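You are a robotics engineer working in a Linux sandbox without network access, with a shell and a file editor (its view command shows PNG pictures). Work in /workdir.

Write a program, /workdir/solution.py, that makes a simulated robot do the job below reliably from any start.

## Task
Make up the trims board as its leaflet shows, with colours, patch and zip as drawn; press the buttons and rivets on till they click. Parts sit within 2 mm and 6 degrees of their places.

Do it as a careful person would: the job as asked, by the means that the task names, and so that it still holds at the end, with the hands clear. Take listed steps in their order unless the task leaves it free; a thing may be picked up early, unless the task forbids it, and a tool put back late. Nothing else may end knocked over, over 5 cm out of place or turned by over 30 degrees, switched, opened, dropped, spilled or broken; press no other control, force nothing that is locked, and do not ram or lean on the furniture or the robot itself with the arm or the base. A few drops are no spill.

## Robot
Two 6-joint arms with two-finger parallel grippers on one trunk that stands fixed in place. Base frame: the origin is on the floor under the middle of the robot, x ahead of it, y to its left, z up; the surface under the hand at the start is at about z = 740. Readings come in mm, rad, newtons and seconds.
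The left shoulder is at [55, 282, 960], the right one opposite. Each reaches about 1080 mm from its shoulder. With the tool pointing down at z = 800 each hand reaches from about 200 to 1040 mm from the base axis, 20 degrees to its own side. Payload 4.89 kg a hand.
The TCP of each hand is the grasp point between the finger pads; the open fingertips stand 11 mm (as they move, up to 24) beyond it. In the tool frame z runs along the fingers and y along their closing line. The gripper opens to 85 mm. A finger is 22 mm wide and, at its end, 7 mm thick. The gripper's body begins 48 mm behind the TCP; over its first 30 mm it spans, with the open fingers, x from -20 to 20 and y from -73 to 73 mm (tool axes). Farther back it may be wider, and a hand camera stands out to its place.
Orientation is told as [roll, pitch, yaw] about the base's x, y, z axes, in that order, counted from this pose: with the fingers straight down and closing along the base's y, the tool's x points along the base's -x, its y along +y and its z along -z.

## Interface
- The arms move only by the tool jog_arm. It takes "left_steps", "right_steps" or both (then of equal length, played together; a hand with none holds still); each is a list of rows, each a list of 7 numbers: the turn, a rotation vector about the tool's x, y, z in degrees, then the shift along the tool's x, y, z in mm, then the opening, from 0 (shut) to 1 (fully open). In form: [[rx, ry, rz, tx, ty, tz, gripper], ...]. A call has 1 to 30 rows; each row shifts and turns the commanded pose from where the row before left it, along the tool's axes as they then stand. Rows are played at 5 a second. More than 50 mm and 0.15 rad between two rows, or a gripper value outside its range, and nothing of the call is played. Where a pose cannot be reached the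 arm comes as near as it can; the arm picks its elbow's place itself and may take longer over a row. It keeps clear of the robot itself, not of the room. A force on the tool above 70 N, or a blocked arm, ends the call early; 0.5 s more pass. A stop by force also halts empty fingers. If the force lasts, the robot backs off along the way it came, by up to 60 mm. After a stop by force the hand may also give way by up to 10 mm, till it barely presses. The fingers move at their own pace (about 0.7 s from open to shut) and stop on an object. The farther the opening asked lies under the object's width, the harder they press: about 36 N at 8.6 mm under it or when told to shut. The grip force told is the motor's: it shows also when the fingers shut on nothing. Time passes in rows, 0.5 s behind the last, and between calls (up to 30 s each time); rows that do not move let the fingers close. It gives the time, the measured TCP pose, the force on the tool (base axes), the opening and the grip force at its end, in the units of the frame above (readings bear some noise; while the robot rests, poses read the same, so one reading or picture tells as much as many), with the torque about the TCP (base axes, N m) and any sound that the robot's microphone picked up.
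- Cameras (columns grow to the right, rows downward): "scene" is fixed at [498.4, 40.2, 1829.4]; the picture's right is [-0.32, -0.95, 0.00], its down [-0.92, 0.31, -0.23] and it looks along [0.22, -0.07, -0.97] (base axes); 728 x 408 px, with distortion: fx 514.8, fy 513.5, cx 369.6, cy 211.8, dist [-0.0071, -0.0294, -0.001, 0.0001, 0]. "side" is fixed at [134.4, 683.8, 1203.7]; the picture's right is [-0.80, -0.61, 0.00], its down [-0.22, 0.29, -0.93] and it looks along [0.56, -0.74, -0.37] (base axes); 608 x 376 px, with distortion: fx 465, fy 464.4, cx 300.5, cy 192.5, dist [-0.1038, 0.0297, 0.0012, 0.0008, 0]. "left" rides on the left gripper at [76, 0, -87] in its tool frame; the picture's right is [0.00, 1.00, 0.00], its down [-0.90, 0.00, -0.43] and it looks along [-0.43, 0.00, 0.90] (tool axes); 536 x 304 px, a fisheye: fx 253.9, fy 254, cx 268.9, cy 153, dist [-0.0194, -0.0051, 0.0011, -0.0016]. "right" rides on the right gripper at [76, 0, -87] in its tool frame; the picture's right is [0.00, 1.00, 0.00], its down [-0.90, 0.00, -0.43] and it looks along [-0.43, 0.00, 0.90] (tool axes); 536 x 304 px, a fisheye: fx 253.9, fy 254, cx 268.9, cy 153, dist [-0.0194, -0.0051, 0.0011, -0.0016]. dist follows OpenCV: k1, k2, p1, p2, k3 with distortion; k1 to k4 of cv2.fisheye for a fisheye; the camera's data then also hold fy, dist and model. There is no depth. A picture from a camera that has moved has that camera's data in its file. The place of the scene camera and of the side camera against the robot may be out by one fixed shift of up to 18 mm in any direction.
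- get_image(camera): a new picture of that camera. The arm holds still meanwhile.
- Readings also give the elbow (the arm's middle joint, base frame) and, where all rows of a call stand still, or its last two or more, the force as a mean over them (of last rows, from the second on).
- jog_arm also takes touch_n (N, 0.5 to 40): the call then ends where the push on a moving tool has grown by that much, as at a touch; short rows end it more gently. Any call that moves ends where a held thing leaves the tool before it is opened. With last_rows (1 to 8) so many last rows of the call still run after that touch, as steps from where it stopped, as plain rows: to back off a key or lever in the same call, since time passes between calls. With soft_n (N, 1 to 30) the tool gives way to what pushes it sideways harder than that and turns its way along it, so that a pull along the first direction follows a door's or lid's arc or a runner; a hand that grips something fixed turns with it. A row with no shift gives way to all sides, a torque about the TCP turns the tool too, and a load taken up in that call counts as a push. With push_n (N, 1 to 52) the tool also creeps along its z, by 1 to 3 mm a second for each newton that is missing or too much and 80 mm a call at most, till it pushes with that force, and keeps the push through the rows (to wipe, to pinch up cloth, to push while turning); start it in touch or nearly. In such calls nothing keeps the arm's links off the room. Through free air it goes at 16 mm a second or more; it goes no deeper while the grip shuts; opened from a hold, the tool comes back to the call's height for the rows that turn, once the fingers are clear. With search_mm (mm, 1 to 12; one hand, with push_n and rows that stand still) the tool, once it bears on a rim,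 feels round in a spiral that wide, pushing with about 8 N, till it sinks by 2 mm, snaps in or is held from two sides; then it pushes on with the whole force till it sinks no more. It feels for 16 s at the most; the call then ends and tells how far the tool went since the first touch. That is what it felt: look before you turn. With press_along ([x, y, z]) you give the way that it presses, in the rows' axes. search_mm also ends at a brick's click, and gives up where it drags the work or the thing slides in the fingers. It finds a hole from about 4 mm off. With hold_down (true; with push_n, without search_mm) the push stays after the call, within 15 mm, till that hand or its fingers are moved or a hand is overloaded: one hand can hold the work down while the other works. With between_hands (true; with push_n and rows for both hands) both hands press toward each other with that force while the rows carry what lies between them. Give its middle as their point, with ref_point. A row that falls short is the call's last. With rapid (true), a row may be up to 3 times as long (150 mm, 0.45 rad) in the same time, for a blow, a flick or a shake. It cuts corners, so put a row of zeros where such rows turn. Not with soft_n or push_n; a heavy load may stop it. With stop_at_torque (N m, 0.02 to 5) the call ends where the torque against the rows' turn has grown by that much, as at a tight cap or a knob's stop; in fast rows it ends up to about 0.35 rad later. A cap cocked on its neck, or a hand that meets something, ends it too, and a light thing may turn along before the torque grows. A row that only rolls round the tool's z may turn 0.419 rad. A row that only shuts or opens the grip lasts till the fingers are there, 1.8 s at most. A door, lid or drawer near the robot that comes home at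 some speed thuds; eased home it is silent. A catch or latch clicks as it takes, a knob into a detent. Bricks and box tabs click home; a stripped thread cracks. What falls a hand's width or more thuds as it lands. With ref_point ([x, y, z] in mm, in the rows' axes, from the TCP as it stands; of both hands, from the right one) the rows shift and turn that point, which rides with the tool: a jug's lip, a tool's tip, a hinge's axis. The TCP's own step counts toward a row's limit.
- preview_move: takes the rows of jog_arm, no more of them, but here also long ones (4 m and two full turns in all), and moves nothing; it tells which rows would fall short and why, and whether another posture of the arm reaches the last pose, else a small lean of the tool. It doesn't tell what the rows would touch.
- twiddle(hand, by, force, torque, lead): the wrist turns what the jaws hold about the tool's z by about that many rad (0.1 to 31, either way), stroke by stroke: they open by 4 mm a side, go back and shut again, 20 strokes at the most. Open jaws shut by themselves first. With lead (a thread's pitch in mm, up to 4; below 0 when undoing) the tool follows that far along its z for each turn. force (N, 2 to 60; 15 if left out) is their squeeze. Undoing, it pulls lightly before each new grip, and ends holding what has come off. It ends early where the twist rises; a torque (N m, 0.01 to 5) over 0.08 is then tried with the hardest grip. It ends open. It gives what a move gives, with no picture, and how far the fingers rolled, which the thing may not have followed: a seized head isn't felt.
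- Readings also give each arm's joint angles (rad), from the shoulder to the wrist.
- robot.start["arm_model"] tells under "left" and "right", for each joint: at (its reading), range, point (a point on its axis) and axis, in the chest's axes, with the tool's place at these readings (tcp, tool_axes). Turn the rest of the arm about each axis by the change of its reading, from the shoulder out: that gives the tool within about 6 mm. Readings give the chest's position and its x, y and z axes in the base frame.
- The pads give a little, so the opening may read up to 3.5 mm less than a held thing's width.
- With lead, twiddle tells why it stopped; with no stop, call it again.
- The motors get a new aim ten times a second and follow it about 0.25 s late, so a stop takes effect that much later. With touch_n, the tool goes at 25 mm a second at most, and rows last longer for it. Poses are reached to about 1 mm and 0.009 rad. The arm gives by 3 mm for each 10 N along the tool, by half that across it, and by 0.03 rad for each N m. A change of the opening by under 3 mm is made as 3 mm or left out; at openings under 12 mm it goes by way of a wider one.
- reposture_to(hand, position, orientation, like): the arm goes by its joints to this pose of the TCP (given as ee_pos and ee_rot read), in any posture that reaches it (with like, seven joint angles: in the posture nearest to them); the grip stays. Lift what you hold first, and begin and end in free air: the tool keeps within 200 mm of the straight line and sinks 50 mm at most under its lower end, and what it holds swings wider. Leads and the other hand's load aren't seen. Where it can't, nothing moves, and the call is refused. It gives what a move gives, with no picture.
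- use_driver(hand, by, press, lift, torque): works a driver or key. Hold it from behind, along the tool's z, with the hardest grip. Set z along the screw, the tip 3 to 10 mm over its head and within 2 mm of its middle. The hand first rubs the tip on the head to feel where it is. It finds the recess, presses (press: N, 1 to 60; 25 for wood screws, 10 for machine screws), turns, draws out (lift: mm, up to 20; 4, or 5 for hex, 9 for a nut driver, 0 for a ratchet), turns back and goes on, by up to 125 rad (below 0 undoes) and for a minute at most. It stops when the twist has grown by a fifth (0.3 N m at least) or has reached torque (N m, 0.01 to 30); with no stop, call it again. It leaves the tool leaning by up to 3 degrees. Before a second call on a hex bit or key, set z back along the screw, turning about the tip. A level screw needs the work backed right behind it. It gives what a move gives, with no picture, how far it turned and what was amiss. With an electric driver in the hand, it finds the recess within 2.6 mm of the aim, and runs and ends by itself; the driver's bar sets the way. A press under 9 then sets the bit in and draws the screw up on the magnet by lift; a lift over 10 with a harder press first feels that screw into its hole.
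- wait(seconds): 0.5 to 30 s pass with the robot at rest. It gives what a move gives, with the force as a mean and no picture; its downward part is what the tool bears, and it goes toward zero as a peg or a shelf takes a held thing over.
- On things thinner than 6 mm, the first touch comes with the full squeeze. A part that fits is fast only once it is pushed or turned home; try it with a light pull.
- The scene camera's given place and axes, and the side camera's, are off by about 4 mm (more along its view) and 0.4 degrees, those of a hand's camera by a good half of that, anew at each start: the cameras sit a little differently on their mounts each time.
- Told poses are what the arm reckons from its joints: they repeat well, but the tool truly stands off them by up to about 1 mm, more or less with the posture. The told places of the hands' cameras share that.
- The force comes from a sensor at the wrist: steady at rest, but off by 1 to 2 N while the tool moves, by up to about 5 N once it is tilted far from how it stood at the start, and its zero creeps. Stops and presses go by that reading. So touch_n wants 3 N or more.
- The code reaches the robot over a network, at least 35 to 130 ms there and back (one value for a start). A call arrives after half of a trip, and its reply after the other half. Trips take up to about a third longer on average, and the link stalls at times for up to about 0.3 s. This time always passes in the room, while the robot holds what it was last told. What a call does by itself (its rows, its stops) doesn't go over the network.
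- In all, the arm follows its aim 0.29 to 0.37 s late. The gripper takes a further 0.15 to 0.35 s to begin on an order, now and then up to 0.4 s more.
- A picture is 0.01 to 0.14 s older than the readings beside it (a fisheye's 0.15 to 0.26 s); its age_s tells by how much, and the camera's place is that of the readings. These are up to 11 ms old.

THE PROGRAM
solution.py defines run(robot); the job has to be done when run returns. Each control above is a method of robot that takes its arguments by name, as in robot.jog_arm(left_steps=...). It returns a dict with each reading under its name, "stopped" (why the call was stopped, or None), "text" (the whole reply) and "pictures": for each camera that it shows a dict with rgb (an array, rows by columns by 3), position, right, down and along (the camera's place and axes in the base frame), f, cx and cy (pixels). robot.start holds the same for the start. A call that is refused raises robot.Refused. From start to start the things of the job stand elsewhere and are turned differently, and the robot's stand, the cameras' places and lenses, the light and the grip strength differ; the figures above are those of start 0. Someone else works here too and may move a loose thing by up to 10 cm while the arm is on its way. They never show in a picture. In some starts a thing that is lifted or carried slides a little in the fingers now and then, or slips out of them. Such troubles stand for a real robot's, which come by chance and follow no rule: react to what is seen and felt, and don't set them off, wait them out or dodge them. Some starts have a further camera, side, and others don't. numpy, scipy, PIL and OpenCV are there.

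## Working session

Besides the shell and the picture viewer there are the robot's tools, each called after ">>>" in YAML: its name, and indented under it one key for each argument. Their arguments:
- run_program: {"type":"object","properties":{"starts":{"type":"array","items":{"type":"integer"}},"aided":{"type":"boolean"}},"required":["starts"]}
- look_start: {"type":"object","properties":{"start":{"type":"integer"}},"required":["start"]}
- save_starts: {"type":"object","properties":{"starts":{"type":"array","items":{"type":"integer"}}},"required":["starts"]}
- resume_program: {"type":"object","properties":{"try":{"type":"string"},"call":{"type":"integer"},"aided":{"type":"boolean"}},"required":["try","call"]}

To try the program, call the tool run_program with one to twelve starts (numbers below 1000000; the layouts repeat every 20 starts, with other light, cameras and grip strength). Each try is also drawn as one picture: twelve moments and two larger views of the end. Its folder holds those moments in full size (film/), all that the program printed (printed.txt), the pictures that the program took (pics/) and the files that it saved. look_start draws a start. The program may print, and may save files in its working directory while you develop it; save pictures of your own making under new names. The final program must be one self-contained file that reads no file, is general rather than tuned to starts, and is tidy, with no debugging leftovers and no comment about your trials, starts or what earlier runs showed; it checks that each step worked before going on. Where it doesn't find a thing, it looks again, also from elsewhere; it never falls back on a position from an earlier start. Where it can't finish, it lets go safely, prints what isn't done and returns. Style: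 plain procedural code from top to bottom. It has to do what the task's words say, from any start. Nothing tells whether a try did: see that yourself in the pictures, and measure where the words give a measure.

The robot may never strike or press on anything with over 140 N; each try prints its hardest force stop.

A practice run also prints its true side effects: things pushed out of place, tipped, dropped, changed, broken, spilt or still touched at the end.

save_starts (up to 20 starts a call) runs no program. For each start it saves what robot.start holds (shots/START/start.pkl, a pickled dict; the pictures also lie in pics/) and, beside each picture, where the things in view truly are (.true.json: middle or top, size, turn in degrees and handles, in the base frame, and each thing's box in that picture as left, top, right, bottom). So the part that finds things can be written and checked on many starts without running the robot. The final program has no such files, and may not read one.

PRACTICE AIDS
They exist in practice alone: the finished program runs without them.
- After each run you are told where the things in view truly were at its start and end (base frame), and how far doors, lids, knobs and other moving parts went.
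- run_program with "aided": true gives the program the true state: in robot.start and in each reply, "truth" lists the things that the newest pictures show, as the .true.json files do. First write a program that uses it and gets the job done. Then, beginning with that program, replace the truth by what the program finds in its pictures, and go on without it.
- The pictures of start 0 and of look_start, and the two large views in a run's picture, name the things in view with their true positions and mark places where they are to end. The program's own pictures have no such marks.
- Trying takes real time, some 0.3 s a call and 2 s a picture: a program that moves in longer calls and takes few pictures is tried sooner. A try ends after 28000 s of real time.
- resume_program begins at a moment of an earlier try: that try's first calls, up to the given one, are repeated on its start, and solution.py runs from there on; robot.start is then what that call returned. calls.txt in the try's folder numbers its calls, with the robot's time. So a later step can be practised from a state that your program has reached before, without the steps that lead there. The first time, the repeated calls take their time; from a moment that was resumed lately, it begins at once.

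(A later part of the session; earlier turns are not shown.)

```bash
cd /workdir && sed -n 420,900p solution.py
```

```text
    """The few best places for a thing that rests so, between two corners, each as (score, pose)."""
    kind, groups = KIND[name], marks(name, rest)
    anchor = groups[0][2].mean(0)
    turn = 0 if not has_heading(name, rest) else 15 if kind in ROUND else 6
    step = {'board': 8.0, 'spool': 6.0}.get(kind, 3.0) if turn else 3.0
    spots = grid(np.arange(low[0], high[0], step), np.arange(low[1], high[1], step), 0)
    spots = spots[is_vacant(name, spots)]
    colour, share, points = groups[0]
    for probe in (points[:1], points):
        first = match(views, [(colour, share, probe)], spread_about(rest, anchor, spots, [0]))
        spots = spots[np.argsort(-first)[:1 + np.sum(first > 0.3 * first.max())]]
    poses = spread_about(rest, anchor, spots[:1000] if turn else spots, np.arange(0, 360, turn or 360))
    scores, found = match(views, groups, poses), []
    while len(found) < 3 and scores.max() > 0.12:
        best = poses[scores.argmax()]
        scores[norm(poses[:, :2, 3] - best[:2, 3], axis=1) < 15 + 3 * step] = 0
        for shrink in (0.6, 0.4, 0.25, 0.15):
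            offsets = shrink * np.array([0, -1, 1, -2, 2])
            nearby = spread_about(best, np.zeros(3), best[:3, 3] + grid(step * offsets, step * offsets, 0),
                                  turn * offsets if turn else [0])
            finer = match(views, groups, nearby)
            best = nearby[finer.argmax()]
        found.append((finer.max(), best))
    return found


# ---------------------------------------------------------------- measuring things by their edges

def silhouette(rim, bottom, top, eye):
    """The stretches of a prism's two rims that bound it as seen from the eye."""
    points, normals = rim
    facing = ((eye - points) * normals).sum(1) > 0
    upper, lower = facing != (eye[2] > top), facing != (eye[2] < bottom)
    return (np.r_[points[upper] + (0, 0, top), points[lower] + (0, 0, bottom)],
            np.r_[normals[upper], normals[lower]])


def spool_rims(colour, eye):
    """The rims of a spool that show well: of its near end, and where its thread or its body ends."""
    points, normals = circle(1, 0, 48)
    facing = normals @ eye / (norm(eye[:2]) + 1e-9)
    rims = []
    for end in (-1, 1):
        steep = (end * eye[2] - 27.5) / (norm(eye[:2]) + 1e-9)
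        arcs = []
        if steep > (0 if colour == 'white' else 0.4):
            arcs.append((16, 27.5, facing * norm(eye[:2]) < 16))
        if steep > 0.6:
            rims.append(circle(3.5, end * 27.5))
        if norm(eye[:2]) > 45 and colour != 'white':
            arcs.append((16 if steep > 0 else 14.4, 23.9, facing > 0.4))
        if norm(eye[:2]) > 30 and steep <= 0 and (colour == 'white' or norm(eye) < 155):
            arcs.append((16, 27.5, facing > 0.4))
        rims += [(points[shown] * radius + (0, 0, end * z), normals[shown]) for radius, z, shown in arcs]
    return rims


def stud_rims(kind, eye):
    """The rims of a button or a rivet: of its head, and of its hole or its shank where they show."""
    (radius, _, top), (upper, lower) = HALF[kind], HEAD[kind]
    steep = eye[2] / (norm(eye[:2]) + 1e-9)
    if steep < -1:
        return [circle(radius - 0.1, top - lower + 0.4, 48), circle(2, -top)]
    points, normals = silhouette(circle(radius - 0.2, 0, 48), top - lower, top - upper, eye)
    if steep > 0.9:
        return [(points, normals)]
    toward_shank = eye * (1, 1, 0) / norm(eye[:2]) * np.sign(steep)
    free = normals @ toward_shank < 0.8
    end, outward = circle(4.3, -top, 24)
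    shown = outward @ toward_shank > 0.4
    return [(points[free], normals[free]), (end[shown], outward[shown])]


def outline(name, eye):
    """The edges of a thing as seen from the eye, in its own frame: points and directions."""
    kind = KIND[name]
    if kind == 'board':
        rims = [rectangle(52, 124, 22, 80, 0.2, 12),
                silhouette(rectangle(-130, 130, -90, 90, 0, 12), -13.5, -1.7, eye)]
    elif kind in CARDS:
        x, y, z = HALF[kind]
        rims = [silhouette(rectangle(-x, x, -y, y, 0, 14), -z, z, eye)]
        if eye[2] > 0:
            rims.append(rectangle(-64, 64, -13, 13, 2.3) if kind == 'zip' else rectangle(-30, 30, -20, -14, 1.6, 6))
    elif kind == 'spool':
        rims = spool_rims(COLOUR[name], eye)
    else:
        rims = stud_rims(kind, eye)
    points, normals = (np.concatenate(column) for column in zip(*rims))
    directions = np.cross((0, 0, 1), normals)
    if kind == 'spool' and norm(eye[:2]) > 45:
        angles = np.arctan2(eye[1], eye[0]) + np.array([-1, 1]) * np.arccos(15 / norm(eye[:2]))
        radius = 14.6 if COLOUR[name] == 'white' else 15.4
        flanks = np.concatenate([grid(radius * np.cos(a), radius * np.sin(a), range(-18, 19, 3)) for a in angles])
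        points, directions = np.r_[points, flanks], np.r_[directions, np.tile((0, 0, 1), (len(flanks), 1))]
    return points, directions


def find_edges(view, name, to_camera, reach):
    """Where the outline's points show, within reach pixels: (points, pixels, normals, found)."""
    points, directions = outline(name, inv(to_camera)[:3, 3])
    pixels = project(view, transform(to_camera, points))
    along = project(view, transform(to_camera, points + 0.1 * directions)) - pixels
    normals = along[:, ::-1] * (1, -1) / norm(along, axis=1)[:, None]
    offsets = np.arange(-reach - 1.5, reach + 1.6, 0.5)
    lines = pixels[:, None] + offsets[:, None] * normals[:, None]
    profile = np.stack([sample(view['light'][..., channel], lines) for channel in range(3)], -1)
    profile /= 2.2 * (profile.mean(1, keepdims=True) + 0.02)
    profile = profile @ np.array([(1, -1, 0), (0, -1, 1), (0.15, 0.15, 0.15)]).T
    slope, offsets = norm(profile[:, 4:] - profile[:, :-4], axis=2), offsets[2:-2]
    peaks = (slope[:, 1:-1] >= slope[:, :-2]) & (slope[:, 1:-1] > slope[:, 2:])
    rating = peaks * slope[:, 1:-1] * np.exp(-0.5 * (offsets[1:-1] / reach) ** 2)
    row, best = np.arange(len(points)), rating.argmax(1) + 1
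    offset = offsets[best] + 0.5 * vertex(slope[row, best - 1], slope[row, best], slope[row, best + 1])
    edge = pixels + offset[:, None] * normals
    seen = sample(view['clear'], pixels) * sample(view['clear'], edge) > 0.99
    return points[seen], edge[seen], normals[seen], 1.0 * (rating.max(1) > 0.035)[seen]


def vertex(before, peak, after):
    """Where a parabola through three equally spaced values has its top."""
    return np.clip(0.5 * (before - after) / np.minimum(before - 2 * peak + after, -1e-9), -1, 1)


def find_pins(view, to_camera, reach):
    """Where the board's bare pegs, pins and tacks show, each as two edges at right angles."""
    blueness = np.maximum(view['balanced'][..., 2] - view['balanced'][..., 0], -10).astype(np.float32)
    covered = [LEAFLET[name][2] + HALF[KIND[name]] for name in fitted]
    found = []
    for x, y, radius, height in PINS:
        axis = grid(x, y, (0, height / 2, height))
        ends = project(view, transform(to_camera, axis))
        if sample(view['clear'], ends).min() < 1 or any(abs(x - c[0]) < c[3] and y == c[1] for c in covered):
            continue
        width = radius * view['f'] / norm(transform(to_camera, axis[1]))
        shaft = ends[2] - ends[0]
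        size = int(abs(shaft).max() / 2 + width + 6)
        spots = np.stack(np.meshgrid(*[np.arange(-size, size + 1)] * 2), -1) + ends[1].round() - ends[0]
        distance = norm(spots - np.clip(spots @ shaft / (shaft @ shaft + 1e-9), 0, 1)[..., None] * shaft, axis=2)
        shape, window = erf((width - distance) / 1.7) + erf((width + distance) / 1.7), distance < width + 4
        shape = (0.5 * (shape[window].mean() - shape) * window).astype(np.float32)
        area = cv2.getRectSubPix(blueness, (2 * (size + reach) + 1,) * 2, tuple(ends[1].round()))
        dip = cv2.matchTemplate(area, shape, cv2.TM_CCORR) / (shape ** 2).sum()
        row, column = np.unravel_index(dip.argmax(), dip.shape)
        if 0 < min(row, column) and max(row, column) < 2 * reach and dip.max() > 15:
            shift = column + vertex(*dip[row, column - 1:column + 2]), row + vertex(*dip[row - 1:row + 2, column])
            found.append((axis[[1, 1]], np.tile(ends[1] + shift - reach, (2, 1)), np.eye(2), np.full(2, 6.0)))
    return found


def measure(views, name, pose, slack, reaches=(5, 3, 2), mount_slack=(0,) * 6):
    """Lay a thing's outline on the edges in the views.

    slack tells how far the pose may be off (shift and turn along the base axes), mount_slack
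    the same of the camera on its hand. Gives the pose, the share of the outline that lies on
    an edge, and the camera's correction.
    """
    scale = np.r_[slack, mount_slack]

    def to_camera(view, change):
        step = change * scale
        return inv(view['camera'] @ pose_at(step[6:9], step[9:])) @ nudged(pose, step[:3], step[3:6])

    def misses(change):
        return np.concatenate([((project(view, transform(to_camera(view, change), points)) - pixels) * normals).sum(1)
                               for view, (points, pixels, normals, _) in zip(views, edges)])

    change, free = np.zeros(12), np.flatnonzero(scale)
    for reach in reaches:
        edges = []
        for view in views:
            found = [find_edges(view, name, to_camera(view, change), reach)]
            if name == 'board':
                found += find_pins(view, to_camera(view, change), reach)
            edges.append([np.concatenate(column) for column in zip(*found)])
        trust = np.concatenate([found[3] for found in edges])
        if len(trust) < 8:
            return pose, 0.0, np.eye(4)
        for tolerance in np.linspace(reach, 0.25 * reach, 5):
            miss = misses(change)
            slopes = np.stack([misses(change + 0.01 * np.eye(12)[i]) - miss for i in free], 1) / 0.01
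            weighted = slopes.T * trust / (1 + (miss / tolerance) ** 2) ** 2
            change[free] -= np.linalg.solve(weighted @ slopes + np.eye(len(free)), weighted @ miss + change[free])
    step = change * scale
    share = np.mean((trust > 0) & (abs(misses(change)) < 0.6 * reaches[-1]))
    return nudged(pose, step[:3], step[3:6]), share, pose_at(step[6:9], step[9:])


def sight(view, pose):
    """How well a view shows a spot: the clearer and the nearer, the better."""
    points = transform(inv(view['camera']), circle(15, 0)[0] + pose[:3, 3])
    return sample(view['clear'], project(view, points)).mean() / norm(points[0]) ** 2


def settle(views, name, pose):
    """Measure a resting thing in the best views: (pose, share). It may lie propped on something."""
    kind, rest = KIND[name], nearest_rest(name, pose)
    views = sorted(views, key=lambda view: -sight(view, pose))[:3]
    yaw, tilt = 8 * has_heading(name, pose), 8 * (kind in CARDS)
    level, propped = (3, 3, 0, 0, 0, yaw), (4, 4, 4, tilt, tilt, yaw)
    tries = [(0, rest, level, (3, 2)), (0, rest, level, (7, 4, 2))]
    if kind in ROUND and yaw:
        turns = range(30, 360, 30) if kind in HEAD else (-15, 15)
        tries += [(0, nudged(rest, turn=(0, 0, turn)), level, (6, 4, 2)) for turn in turns]
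    elif kind in (*CARDS, *HEAD):
        tries.append((0.1, pose, propped if len(views) > 1 else level, (8, 6, 4, 2)))
    best = pose, 0.0
    for doubt, start, slack, reaches in tries:
        if best[1] < 0.92:
            found, share, _ = measure(views, name, start, slack, reaches)
            if share - doubt > best[1] and (kind in CARDS or found[2, 3] > pose[2, 3] - 2 or not doubt):
                best = found, share - doubt
    return best


def fits_ground(views, name, pose, level):
    """From 0 to 1, how well the ground round a part agrees with the level that it is to rest on."""
    if KIND[name] not in ROUND:
        return 1.0
    if level == BOARD or over_board(pose):
        return float(level == BOARD and over_board(pose))
    ring = circle(HALF[KIND[name]][0] + (18 if has_heading(name, pose) else 6), 0, 24)[0]
    spot = pose_at((*pose[:2, 3], level))
    return 0.6 + 0.4 * match(views, [('table' if level == TABLE else 'wood', 0.2, ring)], spot[None])[0]


def is_vacant(name, spots):
    """For each of these spots, whether the part may be there, as nothing like it is known to be."""
    taken = [(pose[:3, 3], HALF[KIND[other]][0] + 4) for other, pose in places.items()
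             if other != name and KIND[other] in ROUND]
    if COLOUR[name] == 'silver':
        taken += [(middle, 18) for middle in transform(places['board'], grid((66, 88, 110), (38, 64), 0))]
    if COLOUR[name] in ('white', 'silver') and 'zip' in places:
        taken += [(middle, 20) for middle in transform(places['zip'], grid((-64, 64), 0, 0))]
    vacant = np.ones(len(spots), bool)
    for middle, radius in taken if KIND[name] in ROUND else ():
        vacant &= norm(spots[:, :2] - middle[:2], axis=1) > radius
    return vacant


def rate(views, name, pose, benefit=0):
    """Measure a thing near a pose: (how well it shows there, up to about 0.9; its pose)."""
    pose, share = settle(views, name, pose)
    score = match(views, marks(name, pose), pose[None], benefit)[0]
    return min(score, 0.8) ** 0.5 * share, pose


def find(views, name, low, high):
    """The likeliest pose of a thing between two corners, or None if nothing there is like it."""
    last, best_rating, best = places.get(name), 0.3, None
    if last is not None:
        rating, pose = rate(views, name, last, benefit=0.8)
        if rating > best_rating:
            best_rating, best = rating - oddness(name, pose), pose
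        else:
            last = None
    for level, rest in resting_poses(name):
        if best_rating < min(0.76, 0.85 - oddness(name, rest)):
            for score, pose in search(views, name, rest, low, high):
                ground = fits_ground(views, name, pose, level)
                if score * ground > 0.2:
                    rating, pose = rate(views, name, pose)
                    elsewhere = last is not None and norm(pose[:2, 3] - last[:2, 3]) > 20
                    rating = rating * ground ** 0.5 - oddness(name, pose) - 0.2 * elsewhere
                    if rating > best_rating and is_vacant(name, pose[None, :3, 3])[0]:
                        best_rating, best = rating, pose
    return best


# ---------------------------------------------------------------- moving the arms

def note_readings(reply):
    for hand, state in hands.items():
        turn = Rotation.from_euler('xyz', reply[hand + '_ee_rot']).as_rotvec(degrees=True)
        state['pose'] = pose_at(reply[hand + '_ee_pos'], turn) @ DOWN
        state['gap'] = reply[hand + '_finger_gap']
        state['force'] = np.array(reply[hand + '_wrist_force'], float)


def arm_posture(hand, pose):
    """The arm's heading for a pose of the tool, and how much of its reach is left there."""
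    wrist = pose[:3, 3] - 242 * pose[:3, 2] - hands[hand]['shoulder']
    radius = max(norm(wrist[:2]), 135)
    heading = np.arctan2(wrist[1], wrist[0]) + SIDE[hand] * np.arcsin(134 / radius)
    lean = np.arctan2(pose[:2, 2] @ (np.cos(heading), np.sin(heading)), -pose[2, 2])
    span = np.hypot(np.sqrt(radius ** 2 - 134 ** 2) - 100 * np.cos(lean), wrist[2] - 100 * np.sin(lean))
    return np.degrees(heading), 806 - span


def attitude(hand, pose):
    """The tool's tilt about x and y and its yaw, the last as the wrist can turn to it."""
    axis = np.cross((0, 0, -1), pose[:3, 2])
    tilt = axis / (norm(axis) + 1e-12) * np.degrees(np.arctan2(norm(axis), -pose[2, 2]))
    level = pose_at(turn=-tilt) @ pose @ DOWN
    heading = arm_posture(hand, pose)[0]
    yaw = (np.degrees(np.arctan2(level[1, 0], level[0, 0])) - heading + 180) % 360 - 180 + heading
    return np.array([tilt[0], tilt[1], yaw])


def tool_pose(position, yaw=0, tilt=(0, 0)):
    return pose_at(position, (*tilt, 0)) @ pose_at(turn=(0, 0, yaw)) @ DOWN


def within_reach(hand, pose):
    """The pose, drawn toward the shoulder as far as the arm needs."""
    while arm_posture(hand, pose)[1] < 0:
        inward = (hands[hand]['shoulder'] - pose[:3, 3]) * (1, 1, 0)
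        pose = nudged(pose, 2 * inward / norm(inward))
    return pose


def play(hand, rows, **options):
    try:
        reply = room['robot'].jog_arm(**{hand + '_steps': np.array(rows, float).tolist()}, **options)
    except room['robot'].Refused as refusal:
        raise Trouble(f'a move of the {hand} arm was refused: {refusal}') from refusal
    note_readings(reply)
    for line in reply['text'].splitlines():
        if line.startswith('heard'):
            room['heard'] += re.findall('snap|click|pop', line)
    if 'left the tool' in reply['text']:
        hands[hand].update(aim=hands[hand]['pose'], load=None)
        raise Trouble(f'the {hand} hand lost its part')
    return reply


def move(hand, goal, gap=None, step=40, rest=0, touch=None):
    """Go straight to the goal by rows of step mm, then rest. Tells whether a touch ended it."""
    state = hands[hand]
    start = state['aim']
    state['opening'] = state['opening'] if gap is None else gap / FULL_GAP
    ends = [np.r_[pose[:3, 3], attitude(hand, pose)] for pose in (start, goal)]
    way = ends[1] - ends[0]
    count = int(max(norm(way[:3]) / step, (norm(way[3:5]) + abs(way[5])) / 8)) + 1
    path = [start] + [tool_pose(at[:3], at[5], at[3:5]) for at in np.linspace(*ends, count + 1)[1:]] + [goal] * rest
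    steps = [inv(before) @ after for before, after in zip(path, path[1:])]
    rows = [[*turn_between(np.eye(4), each), *each[:3, 3], state['opening']] for each in steps]
    for first in range(0, len(rows), 30):
        reply = play(hand, rows[first:first + 30], **({'touch_n': touch} if touch else {}))
        if reply['stopped'] and touch:
            state['aim'] = nudged(goal, state['pose'][:3, 3] - goal[:3, 3])
            return True
        if reply['stopped'] or 'out of reach' in reply['text']:
            state['aim'] = state['pose']
            raise Trouble(f"the {hand} arm did not get there: {reply['stopped'] or 'out of reach'}")
    state['aim'] = goal
    return False


def hover(hand, goal, gap=None, step=40):
    """Go to a pose in free air, come to rest, and square the aim and the force with the readings."""
    move(hand, goal, gap, step, rest=3)
    state = hands[hand]
    shift, turn = state['pose'][:3, 3] - goal[:3, 3], turn_between(goal, state['pose'])
    share = 0.5 if norm(shift) < 1.5 and norm(turn) < 1 else 1.0
    state['aim'] = nudged(goal, share * shift, share * turn)
    state['zero'] = state['force']


def push(hand):
    """The force on the tool since it last hovered."""
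    return hands[hand]['force'] - hands[hand]['zero']


def set_gap(hand, gap):
    move(hand, hands[hand]['aim'], gap, rest=1)


def hand_boxes(gap):
    """The hand as boxes in the tool frame, (low, high), for its +y half."""
    pad, tip = gap / 2, fingertip(gap)
    return np.array([((-11, pad, tip - 18), (11, pad + 9, tip)),
                     ((-11, pad, tip - 40), (11, pad + 14, tip - 18)),
                     ((-20, pad, -48), (20, pad + 15, tip - 39)),
                     ((-14, pad, -48), (14, pad + 32, tip - 42)),
                     ((-20, 0, -78), (20, pad + 15, -48)),
                     ((-14, 0, -62), (14, min(pad + 38, 73), -48)),
                     ((-14, 0, -78), (14, min(pad + 45, 73), -62)),
                     ((-14, 0, -100), (14, 73, -78)),
                     ((-56, 0, -125), (100, 18, -82)),
                     ((-42, 0, -300), (42, 42, -78))])


def hand_corners(pose, gap):
    corners = np.concatenate([grid(*box.T) for box in hand_boxes(gap)])
    return transform(pose, np.r_[corners, corners * (1, -1, 1)])


def raised(hand, pose):
    """The pose lifted until the hand and its load are clear of everything on the table."""
    points = hand_corners(pose, 20)
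    if hands[hand]['load']:
        name, hold = hands[hand]['load']
        points = np.r_[points, corners_of(name, pose @ hold)]
    return within_reach(hand, nudged(pose, (0, 0, max(0, CLEAR - points[:, 2].min()))))


def travel(hand, goal, gap=None):
    """Go up, across and gently down to the goal, with the other arm out of the way, and hover there."""
    for other in SIDE:
        if other != hand:
            park(other)
    state = hands[hand]
    state['parked'] = False
    goal = within_reach(hand, goal)
    over = raised(hand, goal)
    if norm(goal[:2, 3] - state['aim'][:2, 3]) > 5 or norm(turn_between(state['aim'], goal)) > 3:
        for waypoint, opening in ((raised(hand, state['aim']), None), (over, gap)):
            if not np.allclose(waypoint, state['aim']) and not np.allclose(waypoint, goal):
                move(hand, waypoint, opening)
    if goal[2, 3] < min(over[2, 3], state['aim'][2, 3]) - 15 and move(hand, goal, gap, step=5, touch=8):
        move(hand, nudged(state['aim'], (0, 0, 20)), step=5)
        raise Trouble(f'something is in the way of the {hand} hand')
    hover(hand, goal, gap)


def park(hand):
    if not hands[hand]['parked']:
        move(hand, raised(hand, hands[hand]['aim']))
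        move(hand, tool_pose((470, 480 * SIDE[hand], TABLE + 280)))
        hands[hand]['parked'] = True


def look(hand):
    return prepare(hand, room['robot'].get_image(camera=hand)['pictures'][hand])


def nearer_hand(pose):
    return 'left' if pose[1, 3] > 0 else 'right'


# ---------------------------------------------------------------- choosing grasps

def destination(name):
    return places['board'] @ pose_at(LEAFLET[name][2])


def tray_points(card, pose):
    """Points on the rim, the rails and the posts of the wooden board that a card lies on at this pose."""
    (x, y), rails, posts = TRAYS[card]
    points = [rectangle(x - half, x + half, y - half, y + half, -3, 24, inset=0)[0] for half in (100, 94)]
    points += [grid((x - 2.5, x + 2.5), np.linspace(-half, half, 9), (4, 9)) for x, half in rails]
    points += [circle(3, z, 4)[0] + (x, y, 0) for x, y in posts for z in (5, 11)]
    return transform(at_height(pose, TRAY), np.concatenate(points))


def obstacles(but):
    """Points on the trays, on the board's rim and pins, and on all parts but one."""
    pins = [grid(x, y, np.arange(height, 0, -6)) for x, y, _, height in PINS]
    rim = rectangle(-130, 130, -90, 90, -5, 32, inset=0)[0]
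    points = [transform(places['board'], each) for each in (rim, *pins)]
    for name, pose in places.items():
        if name not in (but, 'board'):
            x, y, z = HALF[KIND[name]]
            rings = [circle(x, level, 16) if x == y else rectangle(-x, x, -y, y, level, 12)
                     for level in np.linspace(z, -z, 2 + int(z / 5))]
            points += [transform(pose, ring[0]) for ring in rings]
    return np.concatenate(points + room['trays'])


def awkwardness(hand, tool, gap, points, wanted=9):
    """The cost of having the tool there; infinite if the arm can't, or something is in the way."""
    heading, spare = arm_posture(hand, nudged(tool, (0, 0, 40)))
    if not 0 <= spare < 635:
        return np.inf
    yaw = attitude(hand, tool)[2]
    corners = hand_corners(tool, gap)
    on_board = transform(inv(places['board']), corners)
    in_board = ((abs(on_board[:, :2]) < (133, 93)).all(1) & (on_board[:, 2] < -2)).any()
    in_leaflets = (corners[:, 0] - 0.48 * (corners[:, 2] - TABLE)).max() > room['area'][1, 0] - 6
    if abs(yaw - heading) > 163 or in_board or in_leaflets or corners[:, 2].min() < TABLE - 3:
        return np.inf
    local = transform(inv(tool), points[norm(points - tool[:3, 3], axis=1) < 180])
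    local[:, 1] = abs(local[:, 1])
    boxes = hand_boxes(gap)
    beyond = np.maximum(boxes[:, 0] - local[:, None], local[:, None] - boxes[:, 1])
    clearance = (norm(np.maximum(beyond, 0), axis=2) + np.minimum(beyond.max(2), 0)).min(initial=wanted)
    return np.inf if clearance < -1.5 else wanted - clearance + 10 * max(0, 2 - clearance) + abs(yaw) / 90


def level_grips(kind):
```

```bash
cd /workdir && sed -n 900,1230p solution.py
```

```text
def level_grips(kind):
    """Grips on a part that rests the right way up. Where there is little room, the hand leans."""
    height, depth = GRIP[kind]
    return [(abs(along) / 12 + abs(lean) / 6 + min(lean, 0) ** 2 / 60 + 2 * less,
             lean, -8 * np.sin(np.radians(lean)), depth - less, pose_at((along, 0, -height), (0, 0, turn)))
            for lean in range(-32, 33, 8) for along in ALONG.get(kind, (0,)) for less in (0, 2)
            for turn in ((0, 180) if kind in CARDS else (0,))]


def askew_card_grips(kind, pose):
    """Grips on a card that is propped up. One that is face down is taken by an end, to be turned over."""
    over = pose_at(turn=(0, 180 * is_face_down(pose), 0))
    pitch, roll = np.degrees(np.arcsin((pose @ over)[2, :2]))
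    choices = [(abs(along) / 12 + abs(lean) / 3, lean, along) for lean in (0, 16, -16) for along in ALONG[kind]]
    if is_face_down(pose):
        choices = [(0, -38, HALF[kind][0] - 14)] + [(cost + 15, lean, along) for cost, lean, along in choices]
    grips = []
    for (cost, lean, along), less, way, kept in itertools.product(choices, (0, 2), (1, -1), (1, 0.5, 0)):
        turn = pose_at(turn=(0, 0, 90 - 90 * way)) @ pose_at(turn=(kept * roll, -pitch, 0))
        depth = HALF[kind][1] * abs(kept * pose[2, 1]) + 2 - less
        grips.append((cost + 2 * (less - kept), lean, -9.5 * np.sign(lean), depth,
                      turn @ pose_at((way * along, 0, 0)) @ over))
    return grips


def tumbled_grips(kind, pose):
    """Grips on a round part that has tumbled, leaning one way so that leaning the other sets it up."""
    if kind == 'spool':
        return [(abs(lean + 25) / 5 + (7 - depth) / 2 + abs(roll) / 5, lean, 3, depth,
                 pose_at((12, 0, 0), (roll, 0, 0)) @ pose_at(turn=(0, -90, 0)) @ pose_at(turn=(end, 0, 0)))
                for lean in (-25, -18) for end in (0, 180)
                for depth, roll in ((7, 0), (4, 0), (2, 0), (4, 15), (4, -15))]
    tilt, head = np.degrees(np.arccos(max(pose[2, 2], -1))), (0, 0, -GRIP[kind][0])
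    if is_face_down(pose):
        return [(cost, lean, -9.5 * np.sign(lean), 1.5, pose_at(turn=(0, 180, 0)) @ pose_at(head))
                for cost, lean in ((0, -35), (2, -25), (4, 55), (15, 0))]
    return [(abs(lean + tilt / 2) / 6, way * lean, 0, 2.5,
             pose_at(turn=(0, -way * tilt, 0)) @ pose_at(head, (0, 0, 90 - 90 * way)))
            for lean in (-28, -16, -4) for way in (1, -1)]


def holds(name, pose):
    """The ways to hold a part, each as (cost, the part's pose in the tool frame), cheapest first.

    A grip tells: its cost; how the hand leans about its closing line (a positive lean lifts the
    camera's side); how far off the pads' middle and how deep behind the fingertips they meet the
    part; and the part's pose, counted from that point.
    """
    kind = KIND[name]
    if not is_askew(pose):
        grips = level_grips(kind)
    else:
        grips = askew_card_grips(kind, pose) if kind in CARDS else tumbled_grips(kind, pose)
    tip = fingertip(2 * HALF[kind][1])
    return [(cost, pose_at((off, 0, tip - depth), (0, -lean, 0)) @ DOWN @ part)
            for cost, lean, off, depth, part in sorted(grips, key=lambda grip: grip[0])]


def open_gap(name):
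    return 2 * HALF[KIND[name]][1] + (12 if KIND[name] in HEAD else 9)


def best_spin(hand, name, pose, hold, points, watch=None):
    """The handiest way to have a held part at a pose, turned about its own axis: (cost, turn)."""
    options = []
    for spin in (0,) if has_heading(name, pose) else range(0, 360, 10):
        turn = pose_at(turn=(0, 0, spin))
        tool = pose @ turn @ inv(hold)
        aside = 0 if watch is None else norm(transform(tool, (60, 0, -30))[:2] - watch[:2, 3]) / 30
        failures = sum(np.exp(-(norm(tool[:3, 3] - failed[:3, 3]) / 15) ** 2) * (tool[:3, 1] @ failed[:3, 1]) ** 4
                       for failed in room['failed'])
        options.append((awkwardness(hand, tool, open_gap(name), points) + aside + 10 * failures, turn))
    return min(options, key=lambda option: option[0])


def plan_placing(hand, name, hold, points):
    return best_spin(hand, name, nudged(destination(name), (0, 0, 5)), hold, points, places['board'])


def best_grasp(name, pose):
    """The handiest way to take a part at this pose: (cost, hand, hold, the tool's pose)."""
    points, best = obstacles(name), (np.inf, None, None, None)
    nearest = norm(pose[:3, 3] - hands[nearer_hand(pose)]['shoulder'])
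    for hand in sorted(SIDE, key=lambda hand: hand != nearer_hand(pose)):
        for cost, hold in holds(name, pose):
            cost += (norm(pose[:3, 3] - hands[hand]['shoulder']) - nearest) / 40
            if cost < best[0]:
                picking, turn = best_spin(hand, name, pose, hold, points)
                cost += picking
                if cost < best[0] and not is_askew(pose):
                    cost += plan_placing(hand, name, hold, points)[0]
                if cost < best[0]:
                    best = cost, hand, hold, pose @ turn @ inv(hold)
    return best


def plan_grasp(name):
    cost, hand, hold, tool = best_grasp(name, places[name])
    if cost > AWKWARD:
        raise HemmedIn(f'no hand can take the {name} where it is')
    room['trying'] = [tool]
    return hand, hold, tool


def plan_press(hand, name, top):
    """The tool's pose with its shut fingertips on this point of a part."""
    points, options = obstacles(name), []
    for lean, spin in itertools.product(range(-32, 33, 8), range(0, 360, 10)):
        tip = pose_at((-10 * np.sign(lean), 0, fingertip(0)), (0, -lean, 0)) @ DOWN
        tool = pose_at(top, (0, 0, spin)) @ inv(tip)
        effort = abs(lean) + norm(attitude(hand, tool) - attitude(hand, hands[hand]['aim'])) / 30
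        options.append((effort + awkwardness(hand, tool, 0, points, 3), tool))
    cost, tool = min(options, key=lambda option: option[0])
    if cost == np.inf:
        raise Trouble(f'there is no room to press the {name}')
    return tool


def plan_slide(name):
    """The shortest free slide that brings a hemmed-in part to where it is easy to take."""
    pose, points = places[name], obstacles(name)
    points = points[points[:, 2] > corners_of(name, pose)[:, 2].min() + 2] * (1, 1, 0) + (0, 0, pose[2, 3])

    def overlap(shift):
        return (HALF[KIND[name]] - abs(transform(inv(pose), points - shift))).min(1).max()

    allowed, best = max(overlap(0), 2) + 0.5, (np.inf, None)
    for distance, way in itertools.product((20, 45, 80, 130, 190), circle(1, 0, 36)[0]):
        end = nudged(pose, distance * way)
        inside = (room['area'][0] + 40 < end[:2, 3]).all() and (end[:2, 3] < room['area'][1] - 40).all()
        if best[0] > 12 and inside and all(overlap(part * way) < allowed for part in range(5, distance + 1, 5)):
            best = min(best, (best_grasp(name, end)[0], distance * way), key=lambda option: option[0])
    if best[1] is None:
        raise Trouble(f'the {name} cannot be slid free')
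    return best[1]


# ---------------------------------------------------------------- looking round

def get_ready(robot):
    for store in (hands, places, fitted, snapped, perched, room):
        store.clear()
    room.update(robot=robot, trays=[], heard=[], trying=[], failed=[], rounds=itertools.cycle(SURVEYS))
    for hand in SIDE:
        shoulder = np.add(robot.start['chest position'], robot.start['arm_model'][hand]['point'][0])
        hands[hand] = dict(shoulder=shoulder, mount=np.eye(4), cast=table_colour(robot.start['pictures'][hand]),
                           opening=1.0, load=None, parked=True)
    note_readings(robot.start)
    for state in hands.values():
        state.update(aim=state['pose'], zero=state['force'])


def find_table_and_board():
    views = [prepare(hand, room['robot'].start['pictures'][hand]) for hand in SIDE]
    for x, y in ((720, 250), (560, 200), (780, 300)):
        for hand in SIDE:
            hover(hand, tool_pose((x, y * SIDE[hand], TABLE + 305)))
            hands[hand]['parked'] = False
            views.append(look(hand))
        room['area'] = table_area(views)
        board = None if room['area'] is None else find(views, 'board', *room['area'])
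        if board is not None:
            note_place('board', board)
            return
    raise Trouble('the trims board is nowhere to be seen')


def note_place(name, pose):
    """Keep a thing's pose in mind; what is on the board goes with the board."""
    places[name] = pose
    places.update({part: destination(part) for part in fitted})


def calibrate(hand):
    """Find how the camera truly sits on this hand, from three looks at the bare board."""
    for attempt in range(3):
        views = []
        for yaw, height, back in ((-90, 110, 10), (0, 145, 30), (90, 110, 10)):
            above = tool_pose(places['board'][:3, 3] + (0, 0, height + 15 * attempt), yaw)
            travel(hand, above @ pose_at((back, 0, 0)), FULL_GAP)
            views.append(look(hand))
        board, share, mount = measure(views, 'board', places['board'], (8, 8, 0, 0, 0, 3), (10, 5, 3, 2),
                                      (3, 3, 3, 0.4, 0.4, 0.4))
        if share > 0.85:
            hands[hand]['mount'] = mount
            note_place('board', board)
            return
        survey(['board'])
    raise Trouble(f'the {hand} camera does not show the board clearly')


def survey(names):
    """Look over the whole table for these things; for those that don't show, again from elsewhere."""
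    (_, right), (foot, left) = room['area']
    for name in set(names) - {'board'}:
        places.pop(name, None)
    names = sorted(names, key=lambda name: (name != 'board', COLOUR[name] == 'silver', COLOUR[name] == 'white'))
    for height, stops in itertools.islice(room['rounds'], len(SURVEYS)):
        views = []
        for hand in sorted(SIDE, key=lambda hand: hands[hand]['parked']):
            for back, aside in stops:
                views.append(look_from(hand, (foot - back, (left + right) / 2 + aside * SIDE[hand], TABLE + height)))
        room['views'] = views
        for name in list(names):
            pose = find(views, name, *room['area'])
            if pose is not None:
                note_place(name, pose)
                names.remove(name)
        if not names:
            return


def look_from(hand, position):
    travel(hand, tool_pose(position), None if hands[hand]['load'] else FULL_GAP)
    return without_load(hand, look(hand))


def close_views(pose):
    """Three close looks at one spot, from different sides."""
    x, y = pose[:2, 3]
    return [look_from(nearer_hand(pose), (min(x + ahead, room['area'][1, 0] - 10), y + aside, CLEAR + 25))
            for ahead, aside in ((25, -75), (25, 75), (-25, 0))]


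def without_load(hand, view):
    if not hands[hand]['load']:
        return view
    name, hold = hands[hand]['load']
    return masked(view, [corners_of(name, view['tool'] @ hold)])


def without_spools(views):
    spools = [corners_of(name, pose) for name, pose in places.items() if KIND[name] == 'spool']
    return [masked(view, spools) for view in views]


def find_nearby(views, name):
    """Bring a loose part's pose up to date. Tells how far that is from where it was thought to be."""
    middle = places[name][:3, 3]
    pose = find(views, name, *np.clip((middle[:2] - 120, middle[:2] + 120), *room['area']))
    if pose is None:
        raise Trouble(f'the {name} is not where it was')
    note_place(name, pose)
    return norm(pose[:2, 3] - middle[:2])


def measure_board(views):
    """Bring the board's pose up to date from close views. Tells whether it was still there."""
    board, share, _ = measure(without_spools(views), 'board', places['board'], (1.5, 1.5, 0.1, 0, 0, 0.5))
    if share > 0.7:
        note_place('board', at_height(board, BOARD))
    return share > 0.7


def measure_load(hand, view):
    """Bring the pose of the part in the fingers up to date; it may have slid between the pads."""
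    name, hold = hands[hand]['load']
    kind, views = KIND[name], [dict(view, camera=inv(view['tool']) @ view['camera'])]
    if kind in HEAD:
        tight, loose, slips = (0.1, 0, 0, 0, 0, 0), (1, 0, 0, 0, 0, 0), grid(range(-8, 9, 2), 0, 0)
    else:
        tight, loose = (0.5, 0.2, 0.1, 0.1, 0.5 if kind in CARDS else 0.1, 0.3), (2, 0.2, 1, 0.1, 2, 0.3)
        slips = grid(range(-9, 10, 3), (0, 4, 8), range(-12, 13, 6))
    hold, share, _ = measure(views, name, hold, tight, (2.5, 2.5))
    if share < 0.8:
        starts = [nudged(hold, (x, 0, z), (0, pitch, 0)) for x, z, pitch in slips]
        results = [measure(views, name, start, loose, (4, 2.5)) for start in starts]
        slid, better, _ = max(results, key=lambda result: result[1])
        if better > max(share + 0.2, 0.75) and (kind not in HEAD or norm(slid - hold) > 1):
            hold = slid
        share = max(share, better)
    if share < 0.3:
        raise Trouble(f'the {name} is not straight in the fingers')
    hands[hand]['load'] = name, hold


def is_seated(views, name):
    """Whether the views show the part at its place; before its click it may stand a little higher."""
    kind = KIND[name]
    place = nudged(destination(name), (0, 0, 1.2 * (kind in HEAD and name not in snapped)))
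    views = views if kind == 'spool' else without_spools(views)
    slack = (2, 2, 0.5, 0.3, 3, 3) if kind in CARDS else (2, 2, 0, 0, 0, 0)
    pose, share, _ = measure(views, name, place, slack, (3, 2))
    score = match(views, marks(name, place), place[None])[0]
    near = norm(corners_of(name, pose) - corners_of(name, place), axis=1).max() < (3 if kind in CARDS else 2)
    vouched = name in snapped or (near and share > 0.5)
    return score > 0.1 if vouched else kind in HEAD and score > 0.6


def check_place(hand, name):
    views = [look(hand)]
    if not measure_board(views) or not is_seated(views, name):
        raise Trouble(f'the {name} does not show in its place')


def look_at_place(name):
    """Close views of a part's place, with the board found anew if it has been moved."""
    for _ in range(3):
        views = close_views(destination(name))
        if measure_board(views):
            return views
        survey(['board'])
    raise Trouble('the board does not show clearly')


# ---------------------------------------------------------------- the steps

def side_view(name):
    """A look at a part from beside and above where the hand is to take it."""
    hand, _, tool = plan_grasp(name)
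    inward = tool[:2, 1] * np.sign(tool[:3, 1] @ (hands[hand]['shoulder'] - tool[:3, 3]))
    travel(hand, nudged(tool, (*50 * inward, 90 if KIND[name] == 'spool' else 75)), open_gap(name))
    return look(hand)


def hover_over(name):
    hand, hold, tool = plan_grasp(name)
    travel(hand, nudged(tool, (0, 0, 40 if KIND[name] == 'spool' else 25)), open_gap(name))
    return hand, hold, tool


def approach(name, in_doubt):
    """Bring a hand over a part, measuring it on the way: (hand, hold, the tool's pose to grip)."""
    for _ in range(4):
        views = close_views(places[name]) if in_doubt or oddness(name, places[name]) else [side_view(name)]
        if find_nearby(views, name) > 25:
            continue
        seen = places[name]
        views.append(look(hover_over(name)[0]))
        if find_nearby(views[-1:], name) < 15:
            note_place(name, seen)
```

```bash
cd /workdir && sed -n 1230,1500p solution.py
```

```text
            note_place(name, seen)
            find_nearby(views, name)
            return hover_over(name)
    raise Trouble(f'the {name} does not keep still')


def check_grip(hand):
    name, _ = hands[hand]['load']
    width = 2 * HALF[KIND[name]][1]
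    if hands[hand]['gap'] < hands[hand]['opening'] * FULL_GAP + 2:
        hands[hand]['load'] = None
    if abs(hands[hand]['gap'] - width + 0.5) > 2.5:
        raise Trouble(f'the {name} is not rightly in the fingers')


def pick(name, in_doubt):
    """Take a part off whatever it rests on. Gives the hand, and whether the part lay askew."""
    hand, hold, tool = approach(name, in_doubt)
    state, kind, width = hands[hand], KIND[name], 2 * HALF[KIND[name]][1]
    deeper = 5 if kind in CARDS and oddness(name, places[name]) else 0
    if move(hand, nudged(tool, (0, 0, -deeper)), step=3, touch=4) or push(hand)[2] > 1.5:
        short = state['pose'][2, 3] - tool[2, 3]
        move(hand, at_height(state['aim'], state['pose'][2, 3] + fingertip(width) - fingertip(open_gap(name)) - 0.2))
        if short > (6 if kind == 'spool' else 3):
            raise Trouble(f'something is in the way at the {name}')
    set_gap(hand, 0 if kind in HEAD else width - 5)
    if abs(state['gap'] - width + 0.5) > 2.5:
        set_gap(hand, open_gap(name))
        hover(hand, nudged(state['aim'], (0, 0, 25)), step=10)
        raise Trouble(f'the fingers missed the {name}')
    room['trying'] = []
    sunk = transform(inv(state['pose']), tool[:3, 3]) * (1, 0, 1)
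    state['load'] = name, nudged(hold, sunk)
    askew = is_askew(places.pop(name)) or sunk[2] < -2
    hover(hand, nudged(state['aim'], (0, 0, 16)), step=4)
    check_grip(hand)
    return hand, askew


def release(hand):
    name, hold = hands[hand]['load']
    hands[hand]['load'] = None
    note_place(name, hands[hand]['pose'] @ hold)
    set_gap(hand, open_gap(name))


def free_spots(name):
    """Spots where the table showed bare all round at the last survey, each as (cost, spot)."""
    (front, right), (foot, left) = room['area']
    reach = max(HALF[KIND[name]]) + 25
    area = np.concatenate([circle(radius, 0, int(radius))[0] for radius in np.arange(reach, 0, -10)])
    spots = grid(np.arange(front + 40, foot - 100, 20), np.arange(right + 120, left - 120, 20), TABLE)
    bare = match(room['views'], [('table', 1, area)], np.array([pose_at(spot) for spot in spots]))
    return [(100 * (1 - score), spot) for score, spot in zip(bare, spots) if not over_board(pose_at(spot))]


def plan_setting_down(hand):
    """The tool's pose with its load on the bare table near by, upright as far as the hand can lean."""
    state = hands[hand]
    name, hold = state['load']
    lean = np.degrees(np.arctan2(hold[0, 2], -hold[2, 2]))
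    if KIND[name] == 'spool' or abs(lean) > 160:
        lean = (lean + 90) % 180 - 90       # either end may be up
    lean = np.clip(lean, -36, 65 if KIND[name] in HEAD else 72)
    leaning, points = inv(pose_at(hold[:3, 3], (0, -lean, 0)) @ DOWN), obstacles(name)
    spots = [(cost + norm(spot[:2] - state['pose'][:2, 3]) / 25, spot) for cost, spot in free_spots(name)]
    best = np.inf, None
    for cost, spot in sorted(spots, key=lambda option: option[0]):
        cost += max(0, max(HALF[KIND[name]]) + 30 - norm(points[:, :2] - spot[:2], axis=1).min())
        if cost < best[0]:
            heading = arm_posture(hand, pose_at(spot, (0, 0, 90 * SIDE[hand])) @ leaning)[0]
            yaw = heading + 80 * SIDE[hand] if lean > 40 else attitude(hand, state['aim'])[2]
            tool = pose_at(spot, (0, 0, np.clip(yaw, heading - 140, heading + 140))) @ leaning
            lowest = np.r_[hand_corners(tool, state['gap']), corners_of(name, tool @ hold)][:, 2].min()
            tool = nudged(tool, (0, 0, TABLE - lowest))
            best = min(best, (cost + awkwardness(hand, tool, 60, points, 20), tool), key=lambda option: option[0])
    if best[1] is None:
        raise Trouble(f'there is no room to set the {name} down')
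    return best[1]


def set_down(hand):
    name, _ = hands[hand]['load']
    tool = plan_setting_down(hand)
    travel(hand, nudged(tool, (0, 0, 15)))
    move(hand, nudged(tool, (0, 0, -10)), step=1, touch=4)
    release(hand)
    move(hand, nudged(hands[hand]['aim'], (0, 0, 20)) @ pose_at((0, 0, -35)), step=10)
    (across, _, _, x), (along, _, _, y) = places[name][:2]
    note_place(name, pose_at((x, y, TABLE + HALF[KIND[name]][2]), (0, 0, np.degrees(np.arctan2(along, across)))))


def slide_free(name):
    """Draw a part into the open with the shut fingertips resting lightly on it."""
    pose, shift = places[name], plan_slide(name)
    hand = nearer_hand(pose)
    height = HALF[KIND[name]][0 if abs(pose[2, 2]) < 0.3 else 2]
    tool = plan_press(hand, name, pose[:3, 3] + (0, 0, height))
    travel(hand, nudged(tool, (0, 0, 20)), gap=0)
    move(hand, nudged(tool, (0, 0, -8)), step=2, touch=4)
    move(hand, nudged(hands[hand]['aim'], (0, 0, -1.5)))
    move(hand, within_reach(hand, nudged(hands[hand]['aim'], shift)), step=5, touch=12)
    hover(hand, nudged(hands[hand]['aim'], (0, 0, 25)), step=8)
    note_place(name, nudged(pose, (hands[hand]['pose'][:3, 3] - tool[:3, 3]) * (1, 1, 0)))


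def fetch(name, in_doubt):
    """Take a part in a hand, after setting it straight on the table if it lay askew. Gives the hand."""
    for _ in range(6):
        try:
            hand, askew = pick(name, in_doubt)
        except HemmedIn:
            if not in_doubt:
                raise
            slide_free(name)
            continue
        if not askew:
            return hand
        set_down(hand)
    raise Trouble(f'the {name} cannot be taken straight')


def line_up(hand, name):
    """Bring the held part over its place, measuring both: the tool's pose with the part seated."""
    def seat():
        return destination(name) @ turn @ inv(hands[hand]['load'][1])

    for _ in range(3):
        cost, turn = plan_placing(hand, name, hands[hand]['load'][1], obstacles(name))
        if cost == np.inf:
            raise Trouble(f'the {name} cannot be put on the way it is held')
        for height in (75, ENTRY[KIND[name]][0] + 12):
            travel(hand, nudged(seat(), (0, 0, height)))
            check_grip(hand)
            view = look(hand)
            if height < 75 or KIND[name] not in HEAD:
                measure_load(hand, view)
            if not measure_board([without_load(hand, view)]):
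                break
        else:
            return seat()
        survey(['board'])
    raise Trouble('the board does not show clearly')


def thread_on(hand, name, seat):
    """Lower the held part over its pins, trying a little to each side if need be. Tells whether it went on."""
    kind, state = KIND[name], hands[hand]
    entry, stop = ENTRY[kind]
    stop = max(stop, BOARD + 0.5 - hand_corners(seat, state['gap'])[:, 2].min())
    hover(hand, nudged(seat, (0, 0, entry + 7)), step=4)
    for x, y in ((0, 0), (1.3, 0), (-1.3, 0), (2.6, 0), (-2.6, 0), (0, 1.3), (0, -1.3)):
        tried = nudged(seat, (seat[:3, :2] @ (x, y)) * (1, 1, 0))
        hover(hand, nudged(tried, (0, 0, entry + 3)), step=2)
        if kind in HEAD:
            move(hand, nudged(tried, (0, 0, stop - 3)), step=1, rest=1)
            if state['pose'][2, 3] - seat[2, 3] < stop + 1.3:
                return True
        else:
            move(hand, nudged(tried, (0, 0, entry - 2.5)), step=1, rest=1)
            if push(hand)[2] < 2.5:
                move(hand, nudged(tried, (0, 0, stop - (kind == 'spool'))), step=2, touch=6)
                return state['pose'][2, 3] - seat[2, 3] < stop + 3
        move(hand, nudged(tried, (0, 0, entry + 4)), step=3)
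    return False


def put_on(hand, name):
    room['heard'].clear()
    snapped.discard(name)
    perched.discard(name)
    for _ in range(2):
        if thread_on(hand, name, line_up(hand, name)):
            release(hand)
            hover(hand, nudged(hands[hand]['aim'], (0, 0, 35)), step=10)
            listen_for(name)
            check_place(hand, name)
            return
    raise Trouble(f'the {name} does not go on')


def listen_for(name):
    """Tells whether the part has clicked, and not sprung off since."""
    if room['heard']:
        (snapped.discard if room['heard'][-1] == 'pop' else snapped.add)(name)
        room['heard'].clear()
    return name in snapped


def press_home(hand, name):
    """Press a button or a rivet down with the shut fingertips until it clicks."""
    tool = plan_press(hand, name, transform(destination(name), (0, 0, HALF[KIND[name]][2] + 1)))
    travel(hand, nudged(tool, (0, 0, 30)), gap=0)
    if move(hand, nudged(tool, (0, 0, 3)), step=4, touch=5):
        move(hand, nudged(tool, (0, 0, 30)), step=8)
        perched.add(name)
        raise Trouble(f'the {name} stands too high')
    hover(hand, hands[hand]['aim'])
    offset = np.array([0, 0, 1.0])
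    while not listen_for(name) and push(hand)[2] < 52 and offset[2] > -40:
        offset += np.r_[0.15 * push(hand)[:2], -4]
        move(hand, nudged(tool, offset), step=1.5)
    move(hand, nudged(tool, (0, 0, 30)), step=8)
    hover(hand, hands[hand]['aim'], gap=50)
    if not listen_for(name):
        raise Trouble(f'the {name} did not click')
    check_place(hand, name)


def empty_hands():
    for hand in SIDE:
        if hands[hand]['load']:
            set_down(hand)


def fit(name, in_doubt=False):
    """Get one part onto its place. After a mishap, look where everything is and go on from there."""
    for _ in range(8):
        try:
            empty_hands()
            hand = nearer_hand(destination(name))
            if not in_doubt or name in perched or not is_seated(look_at_place(name), name):
                if in_doubt or name not in places:
                    survey([part for part in LEAFLET if part not in fitted])
                    if name not in places:
                        raise Trouble(f'the {name} is nowhere to be seen')
                hand = fetch(name, in_doubt)
                put_on(hand, name)
            if KIND[name] in HEAD and not listen_for(name):
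                press_home(hand, name)
            fitted.add(name)
            note_place(name, destination(name))
            return
        except Trouble as trouble:
            print(f'Looking again: {trouble}.')
            room.update(failed=room['failed'] + room['trying'], trying=[])
            in_doubt = True
    raise Trouble(f'the {name} could not be put on')


def check_all():
    """Look the finished board over, and see to whatever does not show in its place."""
    views = look_at_place('zip')
    for name in [name for name in LEAFLET if not is_seated(views, name)]:
        if not is_seated(look_at_place(name), name):
            fitted.discard(name)
            if KIND[name] in ('zip', 'spool'):
                fit(name, in_doubt=True)


def run(robot):
    get_ready(robot)
    try:
        find_table_and_board()
        for hand in ('right', 'left'):
            calibrate(hand)
        survey(LEAFLET)
        room['trays'] = [tray_points(card, places[card]) for card in CARDS
                         if card in places and not oddness(card, places[card])]
        for name in LEAFLET:
            fit(name)
        check_all()
    except Trouble as trouble:
        print(f'Stopped: {trouble}.')
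    for tidy in (empty_hands, lambda: park('left'), lambda: park('right')):
        try:
            tidy()
        except Trouble as trouble:
            print(f'While drawing back: {trouble}.')
    missing = [name for name in LEAFLET if name not in fitted]
    print('Not done: ' + ', '.join(missing) if missing else 'The trims board is made up.')
```

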